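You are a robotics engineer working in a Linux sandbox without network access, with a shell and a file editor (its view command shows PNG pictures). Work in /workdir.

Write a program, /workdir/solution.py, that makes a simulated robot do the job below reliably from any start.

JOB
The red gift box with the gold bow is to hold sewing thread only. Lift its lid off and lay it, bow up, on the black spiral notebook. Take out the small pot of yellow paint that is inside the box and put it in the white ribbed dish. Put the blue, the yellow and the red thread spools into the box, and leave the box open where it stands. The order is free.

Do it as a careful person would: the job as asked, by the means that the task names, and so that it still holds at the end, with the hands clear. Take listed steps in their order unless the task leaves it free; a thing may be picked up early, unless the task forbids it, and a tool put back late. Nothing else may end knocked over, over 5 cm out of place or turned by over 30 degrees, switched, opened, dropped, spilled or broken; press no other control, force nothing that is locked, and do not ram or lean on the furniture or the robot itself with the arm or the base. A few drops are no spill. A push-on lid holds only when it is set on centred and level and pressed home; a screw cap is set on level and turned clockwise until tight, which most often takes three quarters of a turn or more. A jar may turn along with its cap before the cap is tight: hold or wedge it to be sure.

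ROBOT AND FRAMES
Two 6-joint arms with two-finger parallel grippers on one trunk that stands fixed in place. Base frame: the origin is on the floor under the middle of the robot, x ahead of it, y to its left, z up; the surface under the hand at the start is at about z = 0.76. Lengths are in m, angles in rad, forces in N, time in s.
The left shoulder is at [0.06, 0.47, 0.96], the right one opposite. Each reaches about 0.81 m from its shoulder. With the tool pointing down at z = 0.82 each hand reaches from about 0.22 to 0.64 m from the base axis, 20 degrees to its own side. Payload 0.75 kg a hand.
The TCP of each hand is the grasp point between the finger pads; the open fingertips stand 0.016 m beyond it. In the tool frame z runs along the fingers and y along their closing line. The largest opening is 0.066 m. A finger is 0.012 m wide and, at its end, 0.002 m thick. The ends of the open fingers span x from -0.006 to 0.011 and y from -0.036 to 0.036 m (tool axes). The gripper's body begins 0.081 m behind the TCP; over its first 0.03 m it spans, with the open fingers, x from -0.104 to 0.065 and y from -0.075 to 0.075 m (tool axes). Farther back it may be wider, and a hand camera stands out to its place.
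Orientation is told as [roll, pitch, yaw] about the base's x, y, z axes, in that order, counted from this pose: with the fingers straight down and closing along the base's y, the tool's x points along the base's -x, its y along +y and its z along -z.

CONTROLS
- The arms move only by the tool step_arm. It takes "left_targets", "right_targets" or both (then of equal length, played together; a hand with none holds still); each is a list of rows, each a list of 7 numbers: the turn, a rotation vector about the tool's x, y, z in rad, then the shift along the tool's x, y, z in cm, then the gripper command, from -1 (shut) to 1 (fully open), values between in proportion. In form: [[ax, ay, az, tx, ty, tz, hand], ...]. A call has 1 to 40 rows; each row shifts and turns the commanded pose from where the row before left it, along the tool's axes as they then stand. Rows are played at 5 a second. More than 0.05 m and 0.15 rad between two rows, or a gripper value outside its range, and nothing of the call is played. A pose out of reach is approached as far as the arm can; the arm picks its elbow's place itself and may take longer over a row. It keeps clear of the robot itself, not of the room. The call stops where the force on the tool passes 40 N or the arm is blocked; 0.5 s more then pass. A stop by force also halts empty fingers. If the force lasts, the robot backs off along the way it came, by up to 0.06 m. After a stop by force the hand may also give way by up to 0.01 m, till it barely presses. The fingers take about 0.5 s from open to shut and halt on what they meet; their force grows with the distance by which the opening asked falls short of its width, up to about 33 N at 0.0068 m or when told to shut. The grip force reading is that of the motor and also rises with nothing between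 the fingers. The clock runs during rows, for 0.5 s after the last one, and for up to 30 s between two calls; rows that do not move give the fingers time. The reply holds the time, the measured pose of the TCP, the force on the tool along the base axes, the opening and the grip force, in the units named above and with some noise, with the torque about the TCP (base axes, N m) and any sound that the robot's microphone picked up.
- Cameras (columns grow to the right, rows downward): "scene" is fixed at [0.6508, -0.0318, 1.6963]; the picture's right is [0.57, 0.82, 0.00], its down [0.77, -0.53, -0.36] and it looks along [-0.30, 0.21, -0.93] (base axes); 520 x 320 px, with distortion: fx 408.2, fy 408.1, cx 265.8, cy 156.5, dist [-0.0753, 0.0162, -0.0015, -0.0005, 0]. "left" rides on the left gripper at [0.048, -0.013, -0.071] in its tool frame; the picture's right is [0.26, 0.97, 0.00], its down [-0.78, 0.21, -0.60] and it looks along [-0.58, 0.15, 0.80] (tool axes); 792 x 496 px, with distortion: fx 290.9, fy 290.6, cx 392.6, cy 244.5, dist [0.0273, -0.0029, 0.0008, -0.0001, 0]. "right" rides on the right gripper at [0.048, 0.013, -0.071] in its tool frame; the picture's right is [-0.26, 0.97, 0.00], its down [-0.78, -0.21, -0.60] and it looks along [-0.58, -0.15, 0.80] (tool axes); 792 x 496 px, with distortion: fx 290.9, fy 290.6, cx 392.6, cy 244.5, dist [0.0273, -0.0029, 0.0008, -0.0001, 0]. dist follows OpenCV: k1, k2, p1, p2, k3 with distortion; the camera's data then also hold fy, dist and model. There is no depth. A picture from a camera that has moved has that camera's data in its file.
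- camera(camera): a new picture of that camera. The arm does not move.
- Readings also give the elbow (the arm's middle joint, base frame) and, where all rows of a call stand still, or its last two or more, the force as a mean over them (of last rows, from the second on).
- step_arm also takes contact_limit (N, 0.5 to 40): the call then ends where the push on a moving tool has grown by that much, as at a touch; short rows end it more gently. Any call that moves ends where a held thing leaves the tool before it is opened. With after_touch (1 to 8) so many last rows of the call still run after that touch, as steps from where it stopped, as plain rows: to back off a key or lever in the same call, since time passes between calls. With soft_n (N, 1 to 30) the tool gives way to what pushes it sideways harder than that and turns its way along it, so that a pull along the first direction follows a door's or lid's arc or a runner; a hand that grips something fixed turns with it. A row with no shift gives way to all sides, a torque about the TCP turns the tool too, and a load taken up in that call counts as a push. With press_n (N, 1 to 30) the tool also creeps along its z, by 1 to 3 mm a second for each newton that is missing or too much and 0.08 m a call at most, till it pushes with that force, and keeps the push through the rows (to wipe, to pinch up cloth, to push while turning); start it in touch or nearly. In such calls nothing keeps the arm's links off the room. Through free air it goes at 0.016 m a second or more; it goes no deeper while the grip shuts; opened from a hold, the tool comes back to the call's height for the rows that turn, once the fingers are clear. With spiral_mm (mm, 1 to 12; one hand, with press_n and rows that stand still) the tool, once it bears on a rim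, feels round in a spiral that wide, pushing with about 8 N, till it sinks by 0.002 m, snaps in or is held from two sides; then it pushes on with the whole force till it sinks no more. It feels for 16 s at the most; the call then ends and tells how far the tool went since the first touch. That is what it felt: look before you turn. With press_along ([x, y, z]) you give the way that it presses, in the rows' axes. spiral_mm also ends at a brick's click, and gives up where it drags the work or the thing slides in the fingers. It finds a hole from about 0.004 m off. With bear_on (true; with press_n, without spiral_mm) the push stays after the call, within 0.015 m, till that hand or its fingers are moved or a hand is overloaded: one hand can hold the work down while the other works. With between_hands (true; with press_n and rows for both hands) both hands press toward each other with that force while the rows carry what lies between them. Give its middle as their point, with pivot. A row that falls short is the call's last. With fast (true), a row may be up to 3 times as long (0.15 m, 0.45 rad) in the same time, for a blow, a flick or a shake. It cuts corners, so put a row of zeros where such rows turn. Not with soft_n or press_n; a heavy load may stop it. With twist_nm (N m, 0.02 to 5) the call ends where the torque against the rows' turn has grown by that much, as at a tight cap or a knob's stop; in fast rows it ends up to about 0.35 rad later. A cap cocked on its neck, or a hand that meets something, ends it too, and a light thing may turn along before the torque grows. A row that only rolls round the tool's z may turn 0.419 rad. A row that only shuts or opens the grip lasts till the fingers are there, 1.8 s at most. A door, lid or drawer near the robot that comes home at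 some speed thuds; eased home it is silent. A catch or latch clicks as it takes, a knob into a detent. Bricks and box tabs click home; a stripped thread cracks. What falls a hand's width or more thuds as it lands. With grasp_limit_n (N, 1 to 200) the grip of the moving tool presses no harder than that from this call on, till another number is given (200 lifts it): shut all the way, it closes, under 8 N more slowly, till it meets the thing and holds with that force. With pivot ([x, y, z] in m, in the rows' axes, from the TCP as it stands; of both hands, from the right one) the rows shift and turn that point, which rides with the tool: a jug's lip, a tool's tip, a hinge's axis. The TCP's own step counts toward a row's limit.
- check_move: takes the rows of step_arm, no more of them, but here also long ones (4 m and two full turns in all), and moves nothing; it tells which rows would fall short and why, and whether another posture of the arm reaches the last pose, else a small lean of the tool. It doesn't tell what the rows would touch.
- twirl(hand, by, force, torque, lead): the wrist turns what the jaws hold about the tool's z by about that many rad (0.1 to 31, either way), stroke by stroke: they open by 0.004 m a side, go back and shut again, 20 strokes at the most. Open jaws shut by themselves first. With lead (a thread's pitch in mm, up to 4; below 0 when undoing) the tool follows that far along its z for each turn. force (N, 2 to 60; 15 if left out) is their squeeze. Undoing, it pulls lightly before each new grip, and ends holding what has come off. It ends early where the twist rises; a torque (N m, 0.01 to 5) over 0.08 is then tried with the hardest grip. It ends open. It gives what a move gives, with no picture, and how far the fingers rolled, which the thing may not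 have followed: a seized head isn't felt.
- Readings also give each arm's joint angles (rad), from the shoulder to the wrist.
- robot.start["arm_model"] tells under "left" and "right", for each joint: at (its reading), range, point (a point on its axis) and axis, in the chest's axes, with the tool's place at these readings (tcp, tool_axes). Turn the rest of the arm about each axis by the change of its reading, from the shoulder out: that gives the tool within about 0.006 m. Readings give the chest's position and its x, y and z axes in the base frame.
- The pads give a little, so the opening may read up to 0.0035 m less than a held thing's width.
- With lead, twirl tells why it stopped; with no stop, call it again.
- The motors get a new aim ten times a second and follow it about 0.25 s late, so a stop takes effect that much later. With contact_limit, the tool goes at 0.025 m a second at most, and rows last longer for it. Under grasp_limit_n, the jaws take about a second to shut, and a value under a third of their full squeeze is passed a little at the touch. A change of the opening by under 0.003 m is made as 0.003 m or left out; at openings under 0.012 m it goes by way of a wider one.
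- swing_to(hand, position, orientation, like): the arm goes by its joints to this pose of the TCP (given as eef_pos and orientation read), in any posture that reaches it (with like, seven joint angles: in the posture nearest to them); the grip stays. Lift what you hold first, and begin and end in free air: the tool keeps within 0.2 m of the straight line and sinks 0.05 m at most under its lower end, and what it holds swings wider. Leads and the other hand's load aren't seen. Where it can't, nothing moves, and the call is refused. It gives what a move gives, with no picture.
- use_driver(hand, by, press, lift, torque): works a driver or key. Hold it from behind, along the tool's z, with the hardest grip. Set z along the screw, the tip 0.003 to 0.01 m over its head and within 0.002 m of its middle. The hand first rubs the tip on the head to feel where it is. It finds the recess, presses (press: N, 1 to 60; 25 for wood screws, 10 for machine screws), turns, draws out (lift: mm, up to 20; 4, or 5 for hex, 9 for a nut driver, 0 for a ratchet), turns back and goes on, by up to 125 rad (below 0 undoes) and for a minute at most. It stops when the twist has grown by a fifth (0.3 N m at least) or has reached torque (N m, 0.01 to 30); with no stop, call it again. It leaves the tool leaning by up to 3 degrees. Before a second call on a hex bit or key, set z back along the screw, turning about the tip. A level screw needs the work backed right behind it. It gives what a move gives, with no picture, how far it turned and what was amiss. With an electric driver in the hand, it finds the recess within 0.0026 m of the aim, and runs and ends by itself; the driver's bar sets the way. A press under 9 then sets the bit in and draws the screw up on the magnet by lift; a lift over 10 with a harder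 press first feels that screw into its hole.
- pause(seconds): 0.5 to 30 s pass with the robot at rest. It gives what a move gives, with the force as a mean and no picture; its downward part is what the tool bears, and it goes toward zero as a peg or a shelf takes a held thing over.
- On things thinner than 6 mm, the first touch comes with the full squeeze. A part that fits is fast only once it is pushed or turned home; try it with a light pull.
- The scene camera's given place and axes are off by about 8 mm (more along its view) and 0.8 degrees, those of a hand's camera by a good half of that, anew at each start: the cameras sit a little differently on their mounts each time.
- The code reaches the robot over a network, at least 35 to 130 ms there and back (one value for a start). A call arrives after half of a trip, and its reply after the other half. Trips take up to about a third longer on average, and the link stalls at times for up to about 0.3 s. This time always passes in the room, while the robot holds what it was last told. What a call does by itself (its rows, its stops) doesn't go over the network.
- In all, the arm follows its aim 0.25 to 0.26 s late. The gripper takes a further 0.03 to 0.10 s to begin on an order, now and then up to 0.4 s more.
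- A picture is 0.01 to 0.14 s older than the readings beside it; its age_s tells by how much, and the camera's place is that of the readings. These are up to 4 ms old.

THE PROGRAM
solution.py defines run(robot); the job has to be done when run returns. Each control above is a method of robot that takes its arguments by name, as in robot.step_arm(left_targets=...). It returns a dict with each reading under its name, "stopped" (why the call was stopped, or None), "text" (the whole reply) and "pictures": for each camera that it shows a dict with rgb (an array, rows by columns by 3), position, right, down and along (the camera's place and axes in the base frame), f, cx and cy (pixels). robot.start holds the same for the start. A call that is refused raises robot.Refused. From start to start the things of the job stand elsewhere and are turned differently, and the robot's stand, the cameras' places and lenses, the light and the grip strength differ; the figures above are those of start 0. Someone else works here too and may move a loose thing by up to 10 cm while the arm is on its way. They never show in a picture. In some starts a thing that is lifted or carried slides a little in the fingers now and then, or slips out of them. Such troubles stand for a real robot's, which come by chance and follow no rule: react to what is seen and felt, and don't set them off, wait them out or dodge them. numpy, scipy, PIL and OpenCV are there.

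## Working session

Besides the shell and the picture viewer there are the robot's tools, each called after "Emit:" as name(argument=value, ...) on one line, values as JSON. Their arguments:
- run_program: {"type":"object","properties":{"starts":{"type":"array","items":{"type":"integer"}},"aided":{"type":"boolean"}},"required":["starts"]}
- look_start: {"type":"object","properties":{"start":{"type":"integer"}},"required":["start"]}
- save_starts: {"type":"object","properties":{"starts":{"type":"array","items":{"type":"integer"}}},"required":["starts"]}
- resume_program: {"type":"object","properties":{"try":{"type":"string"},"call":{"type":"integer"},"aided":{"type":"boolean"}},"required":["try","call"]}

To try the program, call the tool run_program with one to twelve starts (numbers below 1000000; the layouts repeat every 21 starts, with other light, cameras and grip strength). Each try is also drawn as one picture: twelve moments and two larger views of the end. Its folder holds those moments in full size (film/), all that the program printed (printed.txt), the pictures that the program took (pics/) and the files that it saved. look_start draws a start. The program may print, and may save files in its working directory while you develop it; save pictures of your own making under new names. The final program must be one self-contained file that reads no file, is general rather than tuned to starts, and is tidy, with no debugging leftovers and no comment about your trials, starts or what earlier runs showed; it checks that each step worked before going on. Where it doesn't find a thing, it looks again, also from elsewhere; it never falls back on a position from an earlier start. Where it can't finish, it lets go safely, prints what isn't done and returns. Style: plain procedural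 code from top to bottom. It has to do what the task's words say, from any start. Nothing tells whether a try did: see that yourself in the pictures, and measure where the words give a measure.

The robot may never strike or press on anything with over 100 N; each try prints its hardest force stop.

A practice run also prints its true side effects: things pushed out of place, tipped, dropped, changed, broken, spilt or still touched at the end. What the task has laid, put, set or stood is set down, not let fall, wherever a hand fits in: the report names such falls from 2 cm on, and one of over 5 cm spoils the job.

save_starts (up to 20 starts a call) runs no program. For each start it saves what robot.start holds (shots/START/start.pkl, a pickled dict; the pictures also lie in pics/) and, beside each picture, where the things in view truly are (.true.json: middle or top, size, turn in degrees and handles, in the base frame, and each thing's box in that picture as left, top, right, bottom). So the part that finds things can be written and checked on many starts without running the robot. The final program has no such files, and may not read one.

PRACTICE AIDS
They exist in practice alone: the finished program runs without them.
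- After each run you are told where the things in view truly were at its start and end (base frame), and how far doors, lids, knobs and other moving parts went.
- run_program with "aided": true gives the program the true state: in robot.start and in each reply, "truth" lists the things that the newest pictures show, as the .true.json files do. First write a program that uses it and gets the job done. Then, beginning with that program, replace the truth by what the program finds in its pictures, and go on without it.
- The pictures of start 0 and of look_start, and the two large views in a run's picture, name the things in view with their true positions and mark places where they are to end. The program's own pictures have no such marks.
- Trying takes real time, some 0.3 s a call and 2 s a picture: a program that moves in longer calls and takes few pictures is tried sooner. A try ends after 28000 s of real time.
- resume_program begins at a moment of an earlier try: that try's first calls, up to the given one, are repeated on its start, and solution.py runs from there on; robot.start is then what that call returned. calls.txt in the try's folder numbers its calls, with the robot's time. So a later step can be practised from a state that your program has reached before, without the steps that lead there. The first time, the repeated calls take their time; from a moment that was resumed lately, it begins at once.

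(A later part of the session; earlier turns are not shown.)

```bash
cd /workdir && cat build.sh && wc -l src/*.py && diff -r src keep/src_023 && echo same && cat src/10_head.py src/20_arm.py
```

```text
#!/bin/bash
cd /workdir
if [ "$1" = final ]; then cat src/*.py | grep -v '# DEV$' > solution.py; else cat src/*.py dev/wrap.py > solution.py; fi
python -c "compile(open('solution.py').read(),'s','exec')"
  139 src/10_head.py
  209 src/20_arm.py
   87 src/30_cal.py
  345 src/40_things.py
  137 src/50_plan.py
  354 src/60_act.py
 1271 total
same
"""Open the red gift box, move its paint pot to the dish and put the three thread spools into it.

Both arms first calibrate themselves from their own pictures. Things are then found by laying
their known outlines over the hand cameras' pictures. Every move of a thing is planned against a
model of the hand, looked at from close up, and checked afterwards.

Lengths are in m and angles in rad. A pose is a 4 x 4 matrix in the base frame.
"""
import itertools
from contextlib import contextmanager
from types import SimpleNamespace

import cv2
import numpy as np
from scipy.optimize import least_squares
from scipy.spatial.transform import Rotation

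UP = np.array([0.0, 0.0, 1.0])
DOWN = np.diag([-1.0, 1.0, -1.0])
TABLE = 0.76
CRUISE = 0.95
WORK_AREA = ((0.18, 0.72), (-0.42, 0.55))
WIDEST = 0.066
PAD = np.array([0.003, 0.0, 0.008])
LINK = 0.306
WRIST_BEHIND_TCP = 0.2
EASY_REACH = 0.572
WRIST_REACH = 0.59
JOINTS = [0, 1, 3, 4, 5, 6]
FRICTION = np.radians([0.12, 1.25, 0.45, 0.2, 0.3, 0.15])
MOST_SLANT = 0.7
MOST_STEPS = 50
MOST_FAILURES = 6

# How sure a match has to be: to end a search, to count in an overview, in close pictures, at a glance for round things.
PLAIN, FAR_PROOF, PROOF, GLIMPSE = 0.7, 0.63, 0.53, 0.36
LAST_PLACE_CREDIT = 0.12

# How far off an arm may be: its six joints, its base's tilt and place, its camera's axes and place.
ERROR_SPREAD = np.r_[np.radians([1.2, 0.5, 0.5, 3.0, 2.0, 4.0, 0.25, 0.25]), [0.004] * 3,
                     np.radians([0.4] * 3), [0.004] * 3]

# Sections of a finger in mm: the tool's z, its least and greatest x, and its thickness along y.
FINGER = [(15, 0, 6, 2), (8, -3, 9, 5), (2, -6, 10, 8), (-4, -8, 11, 10.5), (-10, -10, 12, 13),
          (-16, -13, 14, 15.5), (-22, -15, 16, 18), (-28, -18, 17, 21), (-34, -20, 18, 24), (-40, -22, 22, 27),
          (-46, -24, 25, 27), (-52, -26, 27, 27), (-58, -22, 22, 31), (-64, -18, 18, 31)]

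# Undersides of the left hand's body and cameras in mm: from and to in the tool's x and y, and its z.
BODY = [(-21, 21, -74, 74, -70), (-38, 30, -79, 79, -84), (30, 46, -25, 0, -72), (46, 62, -25, 0, -80),
        (-114, -60, -30, 30, -94), (40, 50, -40, 40, -107), (40, 40, -30, 30, -140), (40, 40, -30, 30, -180)]

# Places, headings and tilts (degrees) of the left hand's overview; the right hand's are mirrored.
PARK = ((0.26, 0.40, 1.03), 0, 0)
SURVEY = [((0.24, 0.14, 1.03), 0, 0), ((0.30, 0.00, 1.02), 25, 0), ((0.40, 0.10, 1.00), -25, 0),
          ((0.46, 0.14, 0.98), -55, 12), ((0.40, 0.16, 0.96), -5, 28), ((0.42, 0.32, 0.96), -65, 15),
          ((0.36, 0.30, 1.02), 10, -10)]


class Trouble(Exception):
    """A step did not go as planned."""


@contextmanager
def attempt():
    """Report trouble in the steps within, and go on after them."""
    try:
        yield
    except Trouble as trouble:
        print(f"Trouble: {trouble}.")


# ---------------------------------------------------------------- geometry

def turn(vector):
    return cv2.Rodrigues(np.asarray(vector, float))[0]


def turn_between(start, end):
    return Rotation.from_matrix(end[:3, :3] @ start[:3, :3].T).as_rotvec()


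def frame(rotation=np.eye(3), position=(0.0, 0.0, 0.0)):
    pose = np.eye(4)
    pose[:3, :3], pose[:3, 3] = rotation, position
    return pose


def shifted(pose, by):
    return frame(pose[:3, :3], pose[:3, 3] + by)


def at_height(pose, height):
    return shifted(pose, (height - pose[2, 3]) * UP)


def raised(hand, by):
    """A hand's pose this much higher, on a way that is square to the fingers' closing line."""
    way = UP - hand[2, 1] * hand[:3, 1]
    return shifted(hand, by * way / way[2])


def apply(poses, points):
    return points @ np.swapaxes(poses[..., :3, :3], -1, -2) + poses[..., None, :3, 3]


def unit(vectors):
    return vectors / (np.linalg.norm(vectors, axis=-1, keepdims=True) + 1e-12)


def wrap(angle):
    return (angle + np.pi) % (2 * np.pi) - np.pi


def hand_pose(position, yaw, tilt=0.0):
    """The fingers close along a level line and point down, tilted toward the heading yaw."""
    return frame(turn(yaw * UP) @ turn([0.0, -tilt, 0.0]) @ DOWN, position)


def tilt_of(pose):
    return np.arccos(np.clip(pose[2, 2], -1, 1))


def yaw_of(pose):
    return np.arctan2(pose[1, 0], pose[0, 0])


def grid(*axes):
    return np.stack(np.meshgrid(*axes, indexing="ij"), axis=-1).reshape(-1, len(axes))


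def poses_at(places, rotations):
    """Every place with every rotation."""
    poses = np.tile(np.eye(4), (len(places), len(rotations), 1, 1))
    poses[..., :3, :3], poses[..., :3, 3] = rotations, np.asarray(places)[:, None]
    return poses.reshape(-1, 4, 4)


def spins(count):
    return np.array([turn(2 * np.pi * k / count * UP) for k in range(count)])


# ---------------------------------------------------------------- arms

def make_arm(start, name):
    model = start["arm_model"][name]
    chest = np.array(start["chest position"])
    points = np.array(model["point"])[JOINTS] + chest
    axes = Rotation.from_matrix(np.array(model["tool_axes"]).T).as_matrix()
    return SimpleNamespace(
        name=name, side=1 if name == "left" else -1, shoulder=points[1], points=points,
        axes=unit(np.array(model["axis"])[JOINTS]), at=np.array(model["at"])[JOINTS],
        home=frame(axes, model["tcp"] + chest), error=np.zeros(len(ERROR_SPREAD)),
        cast=np.zeros(3), slack=np.zeros(6), stretch=EASY_REACH, grip=1.0, held=None, parked=False)


def kinematics(arm, joints, error=np.zeros(len(ERROR_SPREAD))):
    """The tool's pose and its Jacobian at these joint readings."""
    tilt = turn([error[6], error[7], 0.0])
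    link = frame(tilt, arm.shoulder - tilt @ arm.shoulder + error[8:11])
    axes, points = [], []
    for axis, point, angle in zip(arm.axes, arm.points, joints - arm.at + error[:6]):
        axes.append(link[:3, :3] @ axis)
        points.append(link[:3, :3] @ point + link[:3, 3])
        rotation = turn(axis * angle)
        link = link @ frame(rotation, point - rotation @ point)
    tool = link @ arm.home
    return tool, np.vstack([np.cross(axes, tool[:3, 3] - points).T, np.transpose(axes)])


def joints_for(arm, pose, joints, error=np.zeros(len(ERROR_SPREAD)), free=np.ones(6)):
    """The joint readings for a pose. Where not all joints are free, the place counts more than the turn."""
    weights = np.array([1, 1, 1, 0.05, 0.05, 0.05])
    for _ in range(6):
        tool, jacobian = kinematics(arm, joints, error)
        miss = weights * np.r_[pose[:3, 3] - tool[:3, 3], turn_between(tool, pose)]
        jacobian = weights[:, None] * jacobian * free
        step = np.linalg.solve(jacobian.T @ jacobian + 1e-7 * np.eye(6), jacobian.T @ miss)
        joints = joints + np.clip(step, -0.2, 0.2)
    return joints


def take_readings(cell, reply):
    for arm in cell.arms:
        rotation = Rotation.from_euler("xyz", reply[arm.name + "_orientation"]).as_matrix() @ DOWN
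        read = frame(rotation, reply[arm.name + "_eef_pos"])
        arm.joints = joints_for(arm, read, np.array(reply[arm.name + "_joint angles"])[JOINTS])
        arm.width = reply[arm.name + "_width"]


def tool_pose(arm):
    return kinematics(arm, arm.joints, arm.error)[0]


def wrist_way(arm, poses):
    """The way from the shoulder to the wrist."""
    return poses[..., :3, 3] - WRIST_BEHIND_TCP * poses[..., :3, 2] - arm.shoulder - arm.error[8:11]


def reach_of(arm, poses):
    return np.linalg.norm(wrist_way(arm, poses), axis=-1)


def wrist_angles(arm, poses):
    """The sine of the wrist's bend down from the forearm's line, and its roll."""
    way = wrist_way(arm, poses)
    side, share = unit(np.cross(UP, way)), np.minimum(reach_of(arm, poses) / (2 * LINK), 1)[:, None]
    forearm = share * unit(way) + np.sqrt(1 - share ** 2) * np.cross(side, unit(way))
    hinge = np.cross(forearm, poses[:, :3, 2])
    return np.sum(hinge * side, 1), np.abs(np.arctan2(*np.einsum("ni,nij->jn", hinge, poses[:, :3, :2])))


def leaned(arm, pose, pivot, stretch):
    """The pose, leaned about the pivot toward the shoulder till the wrist is no farther out than stretch."""
    step = turn(0.005 * unit(np.cross(UP, arm.shoulder - pivot)))
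    for _ in range(200):
        if reach_of(arm, pose) <= stretch:
            break
        pose = frame(step, pivot - step @ pivot) @ pose
    return pose


def lean_and_yaw(arm, pose):
    """An orientation as a lean off the vertical and a yaw that the wrist reaches without unwinding."""
    across = np.cross(-UP, pose[:3, 2])
    lean = unit(across) * np.arctan2(np.linalg.norm(across), -pose[2, 2])
    level = turn(-lean) @ pose[:3, :3] @ DOWN
    dx, dy, _ = wrist_way(arm, pose)
    bearing = np.arctan2(dy, dx)
    return lean, bearing + wrap(np.arctan2(level[1, 0], level[0, 0]) - bearing)


def poses_between(arm, start, end, step):
    (lean0, yaw0), (lean1, yaw1) = lean_and_yaw(arm, start), lean_and_yaw(arm, end)
    way = end[:3, 3] - start[:3, 3]
    count = int(max(np.linalg.norm(way) / step, (np.linalg.norm(lean1 - lean0) + abs(yaw1 - yaw0)) / 0.1)) + 1
    return [frame(turn(lean0 + t * (lean1 - lean0)) @ turn((yaw0 + t * (yaw1 - yaw0)) * UP) @ DOWN,
                  start[:3, 3] + t * way) for t in np.arange(1, count + 1) / count]


def play(cell, arm, rows):
    """Play the rows, and tell why they were stopped if they were."""
    for first in range(0, len(rows), 40):
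        try:
            reply = cell.robot.step_arm(**{arm.name + "_targets": rows[first:first + 40]})
        except cell.robot.Refused as refusal:
            return str(refusal)
        take_readings(cell, reply)
        if reply["stopped"]:
            return reply["stopped"]


def still_rows(arm, count):
    return [[0.0] * 6 + [arm.grip]] * count


def joint_path(arm, end, step):
    """The joints on the straight way to a pose. The sticky shoulder is spared a small reversal."""
    poses = [leaned(arm, pose, pose[:3, 3], arm.stretch) for pose in poses_between(arm, tool_pose(arm), end, step)]
    for free in (np.ones(6), np.array([1, 0, 1, 1, 1, 1])):
        path = [arm.joints]
        for pose in poses:
            path.append(joints_for(arm, pose, path[-1], arm.error, free))
        shoulder = np.array(path)[:, 1] - arm.joints[1]
        if shoulder[-1] * arm.slack[1] > 0 or np.abs(shoulder).max() > 0.012:
            break
    return path


def move(cell, arm, end, step=0.025, rest=1):
    """Go straight to a true pose. A joint that reverses gets the slack of its friction added."""
    arm.parked = False
    for _ in range(4):
        path, rows = joint_path(arm, end, step), []
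        aim = kinematics(arm, arm.joints + arm.slack)[0]
        for before, joints in zip(path, path[1:]):
            arm.slack = np.clip(arm.slack + 6 * (joints - before), -FRICTION, FRICTION)
            last, aim = aim, kinematics(arm, joints + arm.slack)[0]
            change = np.linalg.inv(last) @ aim
            rotation, shift = Rotation.from_matrix(change[:3, :3]).as_rotvec(), change[:3, 3]
            parts = int(max(np.linalg.norm(rotation) / 0.145, np.linalg.norm(shift) / 0.048)) + 1
            rows += [[*(rotation / parts).tolist(), *(100 * shift / parts).tolist(), arm.grip]] * parts
        stopped = play(cell, arm, rows + still_rows(arm, rest))
        if not stopped:
            return
        arm.slack = np.zeros(6)
        print(' . stopped', stopped[:150], 'reach %.3f' % reach_of(arm, tool_pose(arm)))  # DEV
        # In a nearly stretched arm the joints' friction alone can read as the force that stops a call.
        if "force" not in stopped or reach_of(arm, tool_pose(arm)) < EASY_REACH + 0.003:
            break
    raise Trouble(f"the {arm.name} arm stopped: {stopped}")


def grip_for(width):
    return float(np.clip(2 * width / WIDEST - 1, -1, 1))


def set_opening(cell, arm, width):
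    arm.grip = grip_for(width)
    play(cell, arm, still_rows(arm, 3))


def rise(cell, arm, height):
    """Go up, at first in short steps that keep the hand on its line."""
    start = clear = tool_pose(arm)
    for by in (0.008, 0.022, 0.04):
        if start[2, 3] + by < min(height, CRUISE - 0.02):
            clear = raised(start, by)
            move(cell, arm, clear, step=0.008)
    if start[2, 3] < height - 0.005:
        move(cell, arm, at_height(clear, height))


def lower(cell, arm, pose):
    """Go down to the pose in steps, till there or till something bears the hand. Tell how far above it ends."""
    def above():
        return tool_pose(arm)[2, 3] - pose[2, 3]

    behind = 0.0
    for height in (0.045, 0.025, 0.012, 0.005, 0.001, 0.0):
        if above() > height + 0.0015:
            move(cell, arm, raised(pose, height), step=0.012)
            behind = behind + above() - height if above() - height > 0.003 else 0.0
            if behind > 0.013:
                break
    return above()


def overview_pose(arm, place, heading, tilt):
    return hand_pose(np.multiply(place, [1, arm.side, 1]), arm.side * np.radians(heading), np.radians(tilt))


def park(cell, arm):
    if not arm.parked:
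        rise(cell, arm, CRUISE)
        arm.stretch = EASY_REACH
        move(cell, arm, overview_pose(arm, *PARK), step=0.04)
        arm.parked = True


def travel(cell, arm, end, height=CRUISE, stretch=EASY_REACH):
    """Have the other arm make room, and go to the pose over everything."""
    park(cell, cell.arms[arm.side > 0])
    rise(cell, arm, height)
    arm.stretch = max(stretch, EASY_REACH)
    step = 0.025 if arm.held else 0.04
    if end[2, 3] < height - 0.005:
        move(cell, arm, at_height(end, height), step)
    move(cell, arm, end, step, rest=4)
```

```bash
cd /workdir && cat src/30_cal.py && cat dev/mk.sh dev/trouble.py dev/ed.py
```

```text
# ---------------------------------------------------------------- pictures and calibration

def take_view(cell, arm):
    """A picture of the arm's camera, freed of lens distortion."""
    picture = cell.robot.camera(camera=arm.name)["pictures"][arm.name]
    lens = np.array([[picture["f"], 0, picture["cx"]], [0, picture.get("fy", picture["f"]), picture["cy"]], [0, 0, 1]])
    axes = Rotation.from_matrix(np.transpose([picture["right"], picture["down"], picture["along"]])).as_matrix()
    rgb = cv2.undistort(np.ascontiguousarray(picture["rgb"]), lens, np.array(picture.get("dist", [0] * 5), float))
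    mount = np.linalg.inv(kinematics(arm, arm.joints)[0]) @ frame(axes, picture["position"])
    return SimpleNamespace(arm=arm, rgb=rgb, lens=lens, joints=arm.joints, width=arm.width, mount=mount)


def camera_pose(view, error):
    mount = frame(turn(error[11:14]) @ view.mount[:3, :3], view.mount[:3, 3] + error[14:17])
    return kinematics(view.arm, view.joints, error)[0] @ mount


def colour_cast(views):
    """The tint that the mostly grey room has in these pictures, as logarithms."""
    colours = np.concatenate([view.rgb[::8, ::8].reshape(-1, 3) for view in views]).astype(float)
    colours = np.log(colours[(colours.min(1) > 50) & (colours.max(1) < 250)])
    return np.median(colours - colours.mean(1, keepdims=True), axis=0)


def features(view):
    grey = cv2.cvtColor(view.rgb, cv2.COLOR_RGB2GRAY)
    grey = np.clip(grey * (160 / max(np.percentile(grey, 80), 1)), 0, 255).astype(np.uint8)
    fingers = cv2.morphologyEx((grey < 45).astype(np.uint8), cv2.MORPH_OPEN, np.ones((15, 15), np.uint8))
    free = 1 - cv2.dilate(fingers, np.ones((9, 9), np.uint8))
    spots, codes = cv2.SIFT_create(1500, contrastThreshold=0.015).detectAndCompute(grey, free)
    if len(spots) < 2:
        return np.zeros((0, 3)), np.zeros((0, 128))
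    rays = np.array([[*spot.pt, 1.0] for spot in spots]) @ np.linalg.inv(view.lens).T
    return rays, np.sqrt(codes / codes.sum(1, keepdims=True))


def shared_rays(first, second):
    """The rays of the features that two pictures share."""
    if min(len(first[0]), len(second[0])) < 15:
        return np.zeros((0, 2, 3))
    apart = np.sqrt(np.maximum(2 - 2 * first[1] @ second[1].T, 0))
    nearest, two = apart.argmin(1), np.partition(apart, 1, axis=1)
    sure = (two[:, 0] < 0.8 * two[:, 1]) & (apart.argmin(0)[nearest] == np.arange(len(nearest)))
    pairs = np.stack([first[0][sure], second[0][nearest[sure]]], axis=1)
    if len(pairs) < 15:
        return pairs[:0]
    good = cv2.findEssentialMat(pairs[:, 0, :2].copy(), pairs[:, 1, :2].copy(), np.eye(3),
                                cv2.USAC_MAGSAC, 0.999, 0.004)[1]
    return pairs[good[:, 0] > 0] if good is not None and good.sum() >= 12 else pairs[:0]


def calibrate(cell, views):
    """Find the arms' errors with which the rays of shared features meet; tell how many then do."""
    found = [features(view) for view in views]
    links, rays = [], []
    for i, j in itertools.combinations(range(len(views)), 2):
        pairs = cell.random.permutation(shared_rays(found[i], found[j]))[:80]
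        links += [(i, j)] * len(pairs)
        rays += list(pairs)
    if not links:
        return 0
    links, rays = np.array(links), np.array(rays)

    def errors(scaled):
        return dict(zip((arm.name for arm in cell.arms), scaled.reshape(2, -1) * ERROR_SPREAD))

    def pixels_off(scaled):
        cameras = np.array([camera_pose(view, errors(scaled)[view.arm.name]) for view in views])[links]
        ways = np.einsum("nkij,nkj->nki", cameras[:, :, :3, :3], rays)
        normals = np.cross(ways[:, ::-1], (cameras[:, 0, :3, 3] - cameras[:, 1, :3, 3])[:, None])
        slopes = np.einsum("nkji,nkj->nki", cameras[:, :, :3, :2], normals)
        return views[0].lens[0, 0] * np.sum(ways[:, 0] * normals[:, 0], 1) / np.linalg.norm(slopes, axis=(1, 2))

    def residuals(scaled, soft):
        off = pixels_off(scaled)
        return np.r_[np.sign(off) * np.sqrt(np.log1p((off / soft) ** 2)), scaled]

    scaled = np.zeros(2 * len(ERROR_SPREAD))
    for soft in (12.0, 4.0, 1.5, 0.6):
        scaled = least_squares(residuals, scaled, args=(soft,), max_nfev=10).x
    for arm in cell.arms:
        arm.error = errors(scaled)[arm.name]
    met = links[np.abs(pixels_off(scaled)) < 1.0]
    owners = np.array([view.arm.side for view in views])[met].sum(1)
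    return min(np.sum(owners == kind) for kind in (-2, 0, 2))
#!/bin/bash
# mk.sh "drops expr" "shifts expr"
cd /workdir; ./build.sh; cat dev/trouble.py >> solution.py
echo "_DROPS = lambda rng: $1" >> solution.py; echo "_SHIFTS = lambda rng: $2" >> solution.py


# ================= made-up troubles (development only) =================
import zlib as _zlib
_PLAN = {}
def _setup(robot):
    rng = np.random.default_rng(_zlib.crc32(np.ascontiguousarray(robot.start['pictures']['scene']['rgb']).tobytes()))
    _PLAN['rng'] = rng
    _PLAN['drop'] = dict(_DROPS(rng)); _PLAN['shift'] = dict(_SHIFTS(rng))
    print('PLAN', _PLAN['drop'], _PLAN['shift'])
_play = play
def play(cell, arm, rows):
    th = arm.held
    if not th: _PLAN['z0'] = tool_pose(arm)[2, 3]
    if th and _PLAN['drop'].get(th.name, 0) < 0 and tool_pose(arm)[2, 3] - _PLAN['z0'] > -_PLAN['drop'][th.name]:
        _PLAN['drop'].pop(th.name)
        _play(cell, arm, [r[:6] + [grip_for(arm.width + 0.008)] for r in rows[:3]] + still_rows(arm, 3))
        print('MADE-UP SLIP', th.name, np.round(tool_pose(arm)[:3, 3], 3))
        return 'the held thing left the tool'
    if th and _PLAN['drop'].get(th.name, 0) > 0 and len(rows) > 6 and tool_pose(arm)[2, 3] > 0.83:
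        ways = np.cumsum(np.array(rows)[:, 3:6] @ tool_pose(arm)[:3, :3].T, 0)
        if np.hypot(*ways[-1, :2]) > 8:
            share = _PLAN['drop'].pop(th.name); k = min(max(1, int(share * (len(rows) - 3))), len(rows) - 3)
            opened = [r[:6] + [grip_for(arm.width + 0.012)] for r in rows[k:k + 3]]
            _play(cell, arm, rows[:k] + opened + still_rows(arm, 3))
            print('MADE-UP DROP', th.name, np.round(tool_pose(arm)[:3, 3], 3))
            return 'the held thing left the tool'
    return _play(cell, arm, rows)
_fetch = fetch
def fetch(cell, thing):
    for one in (thing, thing.home):
        if one.name in _PLAN['shift'] and not (one.name == 'box' and thing.name == 'lid'):
            size = _PLAN['shift'].pop(one.name)
            for _ in range(200):
                by = size * circle(1, _PLAN['rng'].uniform(0, 7))[0]; pose = shifted(one.pose, by)
                box = cell.things['box']; box.known = one.name != 'lid'
                free = room_at(cell, one, apply(pose, hull_points(one))).min() > 0.003; box.known = True
                if free and 0.25 < pose[0, 3] < 0.58:
                    if one.name == 'lid': box.pose = shifted(box.pose, by)
                    one.pose = pose; print('MADE-UP SHIFT', one.name, np.round(by, 3)); break
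    _fetch(cell, thing)
_run2 = run
def run(robot):
    _setup(robot); _run2(robot)
def sub(path, old, new):
    s = open(path).read(); assert s.count(old) == 1, (path, old, s.count(old)); open(path, 'w').write(s.replace(old, new))
def between(path, a, b, new):
    s = open(path).read(); i = s.index(a); j = s.index(b, i) if b else len(s); open(path, 'w').write(s[:i] + new + s[j:])
H, A, C, T, P, X = ['/workdir/src/' + n for n in ('10_head.py', '20_arm.py', '30_cal.py', '40_things.py', '50_plan.py', '60_act.py')]
```

```bash
cd /workdir && cat src/40_things.py
```

```text
# ---------------------------------------------------------------- what the things look like

def edge(points, outward, channel, contrast, front, back=np.zeros(3), thickness=1.0, reverse=-1.0):
    """Points on a contour, across which a channel drops by about this contrast on the way outward.

    It shows where the face with the normal front looks at the camera and the one with back does not.
    Reverse tells how much a rise counts, as where a white thing lies in the hand's shadow.
    """
    points, outward, front, back = np.broadcast_arrays(points, outward, front, back)
    blur = 1.0 if channel == "light" else 1.6
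    return SimpleNamespace(points=points.reshape(-1, 3), outward=blur * unit(outward).reshape(-1, 3),
                           faces=np.reshape([front, back], (2, -1, 3)), channel=channel,
                           contrast=contrast, thickness=thickness, reverse=reverse)


def joined(*edges):
    first = vars(edges[0])
    return SimpleNamespace(**{**first, **{key: np.concatenate([vars(one)[key] for one in edges], axis=-2)
                                          for key in ("points", "outward", "faces")}})


def circle(count, start=0.0):
    angles = start + np.arange(count) * 2 * np.pi / count
    return np.c_[np.cos(angles), np.sin(angles), np.zeros(count)]


def rectangle(half_x, half_y, count):
    """For each pair of opposite sides, points along them and their normals."""
    normals = circle(4)[:, None]
    along = np.cross(UP, normals) * np.linspace(-0.92, 0.92, count)[:, None]
    return [((normals + along)[first::2] * [half_x, half_y, 0], normals[first::2]) for first in (0, 1)]


def flanks(sides, turned, radius, heights, channel, contrast):
    """The upright contours of a body, between faces that are turned this far to both sides."""
    around = circle(sides, turned)
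    points = radius * around + np.multiply.outer(heights, UP)[:, None]
    faces = np.array([circle(sides), circle(sides, 2 * turned)])[:, None]
    return edge(points, around, channel, contrast, faces, faces[::-1])


def end_outline(radius, height, channel, contrast, **options):
    """The contour of a round body's end: its far half where the end shows, and else its near half."""
    around, end = circle(20), np.sign(height) * UP
    points = radius * around + height * UP
    return joined(edge(points, around + end, channel, contrast, end, around, **options),
                  edge(points, around + end, channel, contrast, around, end))


def spool_edges(colour, flange, flange_thickness):
    """The edges of a spool that stands, and of one that lies."""
    around, ends = circle(20), np.array([UP, -UP])[:, None]
    near_side = around - 0.15 * ends
    sides = flanks(12, np.pi / 12, 0.0122, [-0.009, -0.003, 0.003, 0.009], colour, 0.3)
    thread = joined(edge(0.014 * around + (0.0215 - flange_thickness) * ends, ends - around, colour, 0.3, ends, -near_side),
                    edge(0.012 * around - 0.0155 * ends, around - ends, colour, 0.3, near_side, -ends))
    standing = [edge(0.014 * around + 0.0213 * ends, around, flange, 0.1, ends, near_side, reverse=0.6),
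                edge(0.003 * circle(8) + 0.0215 * ends, circle(8), "light", -0.2, ends, thickness=0.002),
                joined(sides, thread)]
    lying = [flanks(12, np.pi / 12, 0.0122, np.linspace(-0.013, 0.013, 8), colour, 0.3), thread,
             *(end_outline(0.014, height, flange, 0.1, thickness=0.002, reverse=0.6) for height in (0.0213, -0.0213))]
    return standing, lying


def pot_edges():
    """The edges of the pot as it stands, and as it lies."""
    around = circle(24)
    near_side = around - 0.15 * UP
    standing = [edge(0.0205 * circle(32) + 0.022 * UP, circle(32), "light", 0.08, UP, reverse=0.6),
                joined(edge(0.021 * around + 0.0078 * UP, UP - around, "yellow", 0.4, near_side, thickness=0.001),
                       flanks(12, np.pi / 12, 0.0213, [-0.001, 0.002, 0.005], "yellow", 0.4),
                       edge(0.021 * around[::2] - 0.0035 * UP, around[::2] - UP, "yellow", 0.4, near_side[::2]))]
    lying = [end_outline(0.0205, 0.022, "light", 0.08, reverse=0.6),
             end_outline(0.021, -0.0222, "yellow", 0.3, thickness=0.001),
             edge(0.0205 * around + 0.0125 * UP, UP, "light", -0.15, around, thickness=0.0005),
             edge(0.019 * around + 0.0078 * UP, UP, "yellow", 0.4, around),
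             flanks(12, np.pi / 12, 0.019, np.linspace(0.0, 0.005, 5), "yellow", 0.4)]
    return standing, lying


def dish_edges():
    return [edge(radius * circle(32) + 0.023 * UP, way * circle(32), "light", 0.15, UP, thickness=0.002)
            for radius, way in ((0.045, 1), (0.0405, -1))]


def notebook_edges():
    return [joined(edge(points + 0.0065 * UP, normals + UP, "light", -0.25, UP, normals),
                   edge(points - 0.0045 * UP, normals - UP, "light", -0.25, normals))
            for points, normals in rectangle(0.0775, 0.105, 14)]


def lid_edges():
    sides = circle(2)[:, None]
    ribbon = 0.0094 * sides + np.outer(np.r_[-65:-24:8, 25:66:8], [0, 0.001, 0])
    corners = flanks(4, np.pi / 4, 0.0695 * np.sqrt(2), [-0.01, 0.0, 0.01], "red", 0.3)
    along, across = (edge(points + 0.014 * UP, normals + UP, "red", 0.3, UP, normals)
                     for points, normals in rectangle(0.0695, 0.0695, 10))
    return [joined(along, corners), across, edge(ribbon + 0.0145 * UP, sides, "yellow", 0.25, UP, thickness=0.006)]


def box_edges():
    pairs = rectangle(0.0647, 0.0647, 14)
    corners = flanks(4, np.pi / 4, 0.0655 * np.sqrt(2), np.linspace(-0.04, 0.04, 5), "red", 0.3)
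    foot = [edge(points[:, ::2] - 0.0485 * UP, normals - UP, "red", 0.3, normals) for points, normals in pairs]
    rim = [edge(points + 0.0485 * UP, -normals, "red", 0.12, UP, thickness=0.0) for points, normals in pairs]
    return [*rim, joined(*foot, corners)]


def make_things():
    """Each thing's frame lies in its middle, and half is half its size.

    A hollow thing has a wall and a floor. One that is to be moved has a home, the heights at which
    the pads may hold it, its width there, and the openings with which to go round it and to let it go.
    """
    def thing(name, half, edges, lying_edges=None, is_round=False, colour=None, wall=0.0, floor=0.0,
              home=None, holds=(), width=0.0, openings=()):
        return SimpleNamespace(name=name, half=np.array(half), edges=edges, lying_edges=lying_edges or edges,
                               is_round=is_round, colour=colour, wall=wall, floor=floor,
                               home=home, holds=holds, width=width, openings=openings,
                               pose=None, known=False, grasp=None, relayed=False, fell=False, failures=0)

    def spool(colour, *flange):
        return thing(colour + " spool", (0.014, 0.014, 0.0215), *spool_edges(colour, *flange), is_round=True,
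                     colour=colour, home=box, holds=(0.004, 0.008), width=0.022, openings=(0.04, 0.036))

    box = thing("box", (0.0655, 0.0655, 0.0485), box_edges(), wall=0.0035, floor=0.004)
    notebook = thing("notebook", (0.0775, 0.105, 0.0065), notebook_edges())
    dish = thing("dish", (0.045, 0.045, 0.023), dish_edges(), is_round=True, wall=0.006, floor=0.008)
    lid = thing("lid", (0.0695, 0.0695, 0.0145), lid_edges(),
                home=notebook, holds=(0.027,), width=0.016, openings=(0.04, 0.04))
    pot = thing("pot", (0.022, 0.022, 0.0225), *pot_edges(), is_round=True, colour="yellow",
                home=dish, holds=(0.005, 0.009, 0.0125, 0.016), width=0.04, openings=(0.052, 0.048))
    things = [lid, pot, spool("blue", "light", 0.0028), spool("yellow", "warm", 0.0045), spool("red", "light", 0.0028),
              box, notebook, dish]
    return {one.name: one for one in things}


def hull_points(thing, heights=(-1, 1)):
    """Points round the thing's side, at these shares of its half height."""
    around = circle(16) if thing.is_round else circle(16) / np.abs(circle(16)).max(1, keepdims=True)
    return np.concatenate([(around + height * UP) * thing.half for height in heights])


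def finger_points(width):
    """Points on the outer faces of both fingers, in the tool's frame."""
    z, back, front, outside = 0.001 * np.array(FINGER).T
    points = [np.c_[back + share * (front - back), side * (outside + width / 2), z]
              for side in (1, -1) for share in (0.0, 0.5, 1.0)]
    return np.reshape(points, (2, -1, 3))


# ---------------------------------------------------------------- finding things

def pixels(view, points):
    """Where points of the camera's frame lie in the picture."""
    flat = points @ view.lens.T
    return flat[..., :2] / np.maximum(flat[..., 2:], 1e-3)


def prepare(view, hiding=()):
    """Split the picture into channels, blank where the fingers or these bodies hide the room."""
    view.camera = camera_pose(view, view.arm.error)
    tool = kinematics(view.arm, view.joints, view.arm.error)[0]
    hidden = (view.rgb.max(2) == 0).astype(np.uint8)
    fingers = finger_points(view.width)
    inner = fingers * [1, 0, 1] + np.sign(fingers) * [0, view.width / 2, 0]
    for body in [*np.concatenate([fingers, inner], axis=1), *hiding]:
        outline = pixels(view, apply(np.linalg.inv(view.camera) @ tool, body))
        cv2.fillConvexPoly(hidden, cv2.convexHull(outline.astype(np.int32)), 1)
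    balanced = cv2.GaussianBlur((view.rgb / np.exp(view.arm.cast)).astype(np.float32), (0, 0), 0.6)
    red, green, blue = np.log(balanced + 12).transpose(2, 0, 1)
    blank = np.where(cv2.dilate(hidden, np.ones((7, 7), np.uint8)), np.float32("nan"), np.float32(0))
    view.channels = {"light": blank + (red + green + blue) / 3,
                     "warm": blank + red - blue,
                     "red": blank + np.maximum(red - green - np.maximum(0.7 * (green - blue), 2 * (blue - green)) - 0.03, 0),
                     "yellow": blank + np.maximum(np.minimum(red, green) - blue - 0.2, 0),
                     "blue": blank + 1.5 * np.maximum(blue - np.maximum(red - 0.15, green) - 0.05, 0)}
    view.sight = np.full(np.array(red.shape) // 2, np.inf, np.float32)
    return view


def limit_sight(cell, thing, view):
    """Note for every second pixel at which depth the box or its lid would hide the thing."""
    view.sight[:] = np.inf
    rows, columns = 2 * np.indices(view.sight.shape)
    rays = np.stack([columns, rows, np.ones_like(rows)], axis=-1) @ np.linalg.inv(view.lens).T
    for one in others(cell, thing):
        if one.name in ("box", "lid"):
            eye = np.linalg.inv(one.pose) @ view.camera
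            crossings = (np.array([-one.half, one.half]) - eye[:3, 3])[:, None, None] / (rays @ eye[:3, :3].T)
            entries, leaves = crossings.min(0), crossings.max(0).min(-1)
            stops = np.where((entries.argmax(-1) == 2) & bool(one.wall), leaves, entries.max(-1))
            view.sight = np.minimum(view.sight, np.where(entries.max(-1) < leaves, stops + 0.005, np.inf), dtype=np.float32)


def projections_of(view, poses):
    return (view.lens @ np.linalg.inv(view.camera)[:3] @ poses).astype(np.float32)


def sample(view, channel, projections, points):
    rows = projections.reshape(-1, 4) @ np.c_[points, np.ones(len(points))].T.astype(np.float32)
    u, v, depth = rows.reshape(len(projections), 3, -1).transpose(1, 0, 2)
    depth = np.maximum(depth, 1e-4)
    values = cv2.remap(view.channels[channel], u / depth, v / depth, cv2.INTER_LINEAR, borderValue=float("nan"))
    values[depth > cv2.remap(view.sight, 0.5 * u / depth, 0.5 * v / depth, cv2.INTER_NEAREST)] = np.nan
    return values


def match(thing, poses, view, gap):
    """How well the picture shows the thing at each pose, from 0 to 1, sampled this far beside its edges.

    Each kind of edge that faces the camera has to show, and one that is out of sight counts as doubtful.
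    """
    projections = projections_of(view, poses)
    eyes = np.einsum("nji,nj->ni", poses[:, :3, :3], view.camera[:3, 3] - poses[:, :3, 3])
    total, facing_count, shown_count = np.zeros((3, len(poses)))
    for one in thing.edges if is_upright(poses[0]) else thing.lying_edges:
        front, back = (eyes @ face.T > np.sum(face * one.points, 1) for face in one.faces)
        drop = (sample(view, one.channel, projections, one.points - min(gap, one.thickness) * one.outward)
                - sample(view, one.channel, projections, one.points + gap * one.outward))
        facing = front & ~back
        shown = facing & np.isfinite(drop)
        hits = np.tanh(drop / one.contrast)
        hits = np.where(shown, np.maximum(hits, -one.reverse * hits), 0).sum(1)
        total += facing.sum(1) * np.log((np.maximum(hits, 0) + 0.6) / (shown.sum(1) + 2))
        facing_count += facing.sum(1)
        shown_count += shown.sum(1)
    return np.exp(total / np.maximum(facing_count, 1)) * shown_count / (shown_count + 3)


def evidence(thing, poses, views, gap):
    return np.concatenate([sum(match(thing, poses[first:first + 2000], view, gap) ** 2 for view in views)
                           for first in range(0, len(poses), 2000)])


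def nudged(pose, steps, axes):
    """The pose after each of these shifts along and turns about the axes of a frame."""
    moves = np.tile(np.eye(4), (len(steps), 1, 1))
    moves[:, :3, 3], moves[:, :3, :3] = steps[:, :3], Rotation.from_rotvec(steps[:, 3:]).as_matrix()
    return axes @ moves @ (np.linalg.inv(axes) @ pose)


def coarseness(thing):
    return 0.14 * thing.half[0] + 0.002


def refine(cell, thing, pose, views, spread):
    """The best pose near this one. Spread tells how far it may shift along and turn about the base's axes."""
    axes, widest = frame(position=pose[:3, 3]), max(spread[:3])
    finest = min(0.001, 0.005 * min(np.linalg.norm((view.camera - pose)[:3, 3]) for view in views))
    steps = cell.random.standard_normal((1500, 6))
    for gap in np.geomspace(min(0.8 * coarseness(thing), widest), finest, 12):
        score = evidence(thing, nudged(pose, steps * spread, axes), views, gap)
        best = steps[np.argsort(-score / (1 + 0.02 * np.sum(steps ** 2, 1)))[:20]]
        steps = (best.mean(0) + 0.22 * cell.random.standard_normal((250, 20)) @ (best - best.mean(0))
                 + 0.25 * gap / widest * cell.random.standard_normal((250, 6)))
    return nudged(pose, best.mean(0)[None] * spread, axes)[0]


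def sureness(thing, pose, views):
    """How well the two best pictures show the thing."""
    return np.mean(np.sort([match(thing, pose[None], view, 0.0018)[0] for view in views])[-2:])


def is_upright(pose):
    return abs(pose[2, 2]) > 0.9


def has_toppled(thing):
    return thing.is_round and not is_upright(thing.pose)


def refine_at_rest(cell, thing, pose, views):
    """Refine the pose of a thing that rests. Its height and tilt are left alone where one picture is all."""
    several = len(views) > 1
    shift = max(0.005, 0.6 * coarseness(thing)) if several else 0.003
    tilt = 0.08 * (several and thing.name == "lid")
    yaw = 0.0 if thing.is_round and is_upright(pose) else 0.15 if thing.is_round else 0.05 if several else 0.02
    return refine(cell, thing, pose, views, np.array([shift, shift, 0.004 if several else 0.0005, tilt, tilt, yaw]))


def resting_ways(thing):
    """Ever less likely ways in which the thing may rest: its rotations, and the heights of its middle."""
    radius, height = thing.half[0], thing.half[2]
    if thing.name == "lid":
        yield spins(30)[:15], [height + 0.071, height + 0.013]
        yield spins(30)[:15], [height + 0.097, height]
        yield [yaw @ turn(0.55 * way) for yaw in spins(24)[:12] for way in circle(4)], [height + 0.04]
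    elif not thing.is_round:
        yield spins(36)[:18], [height]
    elif not thing.home:
        yield spins(1), [height]
    else:
        yield spins(1), [height + 0.002, height + 0.011]
        yield spins(16)[:16 if thing.name == "pot" else 8] @ turn([0.0, np.pi / 2, 0.0]), [radius + 0.002, radius + 0.011]


def shows_colour(thing, places, view):
    projections = projections_of(view, poses_at(places, spins(1)))
    return np.concatenate([np.any(sample(view, thing.colour, part, 0.8 * hull_points(thing, [0])) > 0.25, axis=1)
                           for part in np.array_split(projections, 10)])


def likely_poses(cell, thing, views, rotations, heights):
    """The few poses in the work area, with these rotations and heights, at which the thing roughly shows."""
    places = grid(*(np.arange(low, high, coarseness(thing)) for low, high in WORK_AREA), TABLE + np.array(heights))
    if thing.colour:
        coloured = np.any([shows_colour(thing, places, view) for view in views], axis=0)
        places = places[coloured & (room_at(cell, thing, places) > 0.3 * thing.half[0])]
    if not len(places):
        return []
    poses = poses_at(places, rotations)
    score, likely = evidence(thing, poses, views, coarseness(thing)), []
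    for _ in range(6):
        likely.append(poses[np.argmax(score)])
        score[np.linalg.norm(poses[:, :3, 3] - likely[-1][:3, 3], axis=1) < 0.012] = 0
    return likely


def candidates(cell, thing, views):
    """Where these pictures may show the thing, as sureness and pose, the surest first."""
    def fitted(start, credit=0.0):
        pose = refine_at_rest(cell, thing, start, views)
        return sureness(thing, pose, views) + credit, pose

    for view in views:
        limit_sight(cell, thing, view)
    fits = [] if thing.pose is None else [fitted(thing.pose, LAST_PLACE_CREDIT * thing.known)]
    for rotations, heights in resting_ways(thing):
        if any(sure > PLAIN for sure, _ in fits):
            break
        fits += [fitted(start) for start in likely_poses(cell, thing, views, rotations, heights)]
    return sorted(fits, key=lambda fit: -fit[0])


def search(cell, thing, views, needed):
    """Note the thing's pose if these pictures show it, and tell whether they do."""
    sure, pose = [*candidates(cell, thing, views), (0.0, np.eye(4))][0]
    print(' . search', thing.name, int(thing.known), len(views), np.round(pose[:3, 3], 4), 'tilt %.0f' % np.degrees(tilt_of(pose)), 'sure %.2f' % sure)  # DEV
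    thing.known = sure > needed
    if thing.known:
        thing.pose = pose
    return thing.known
```

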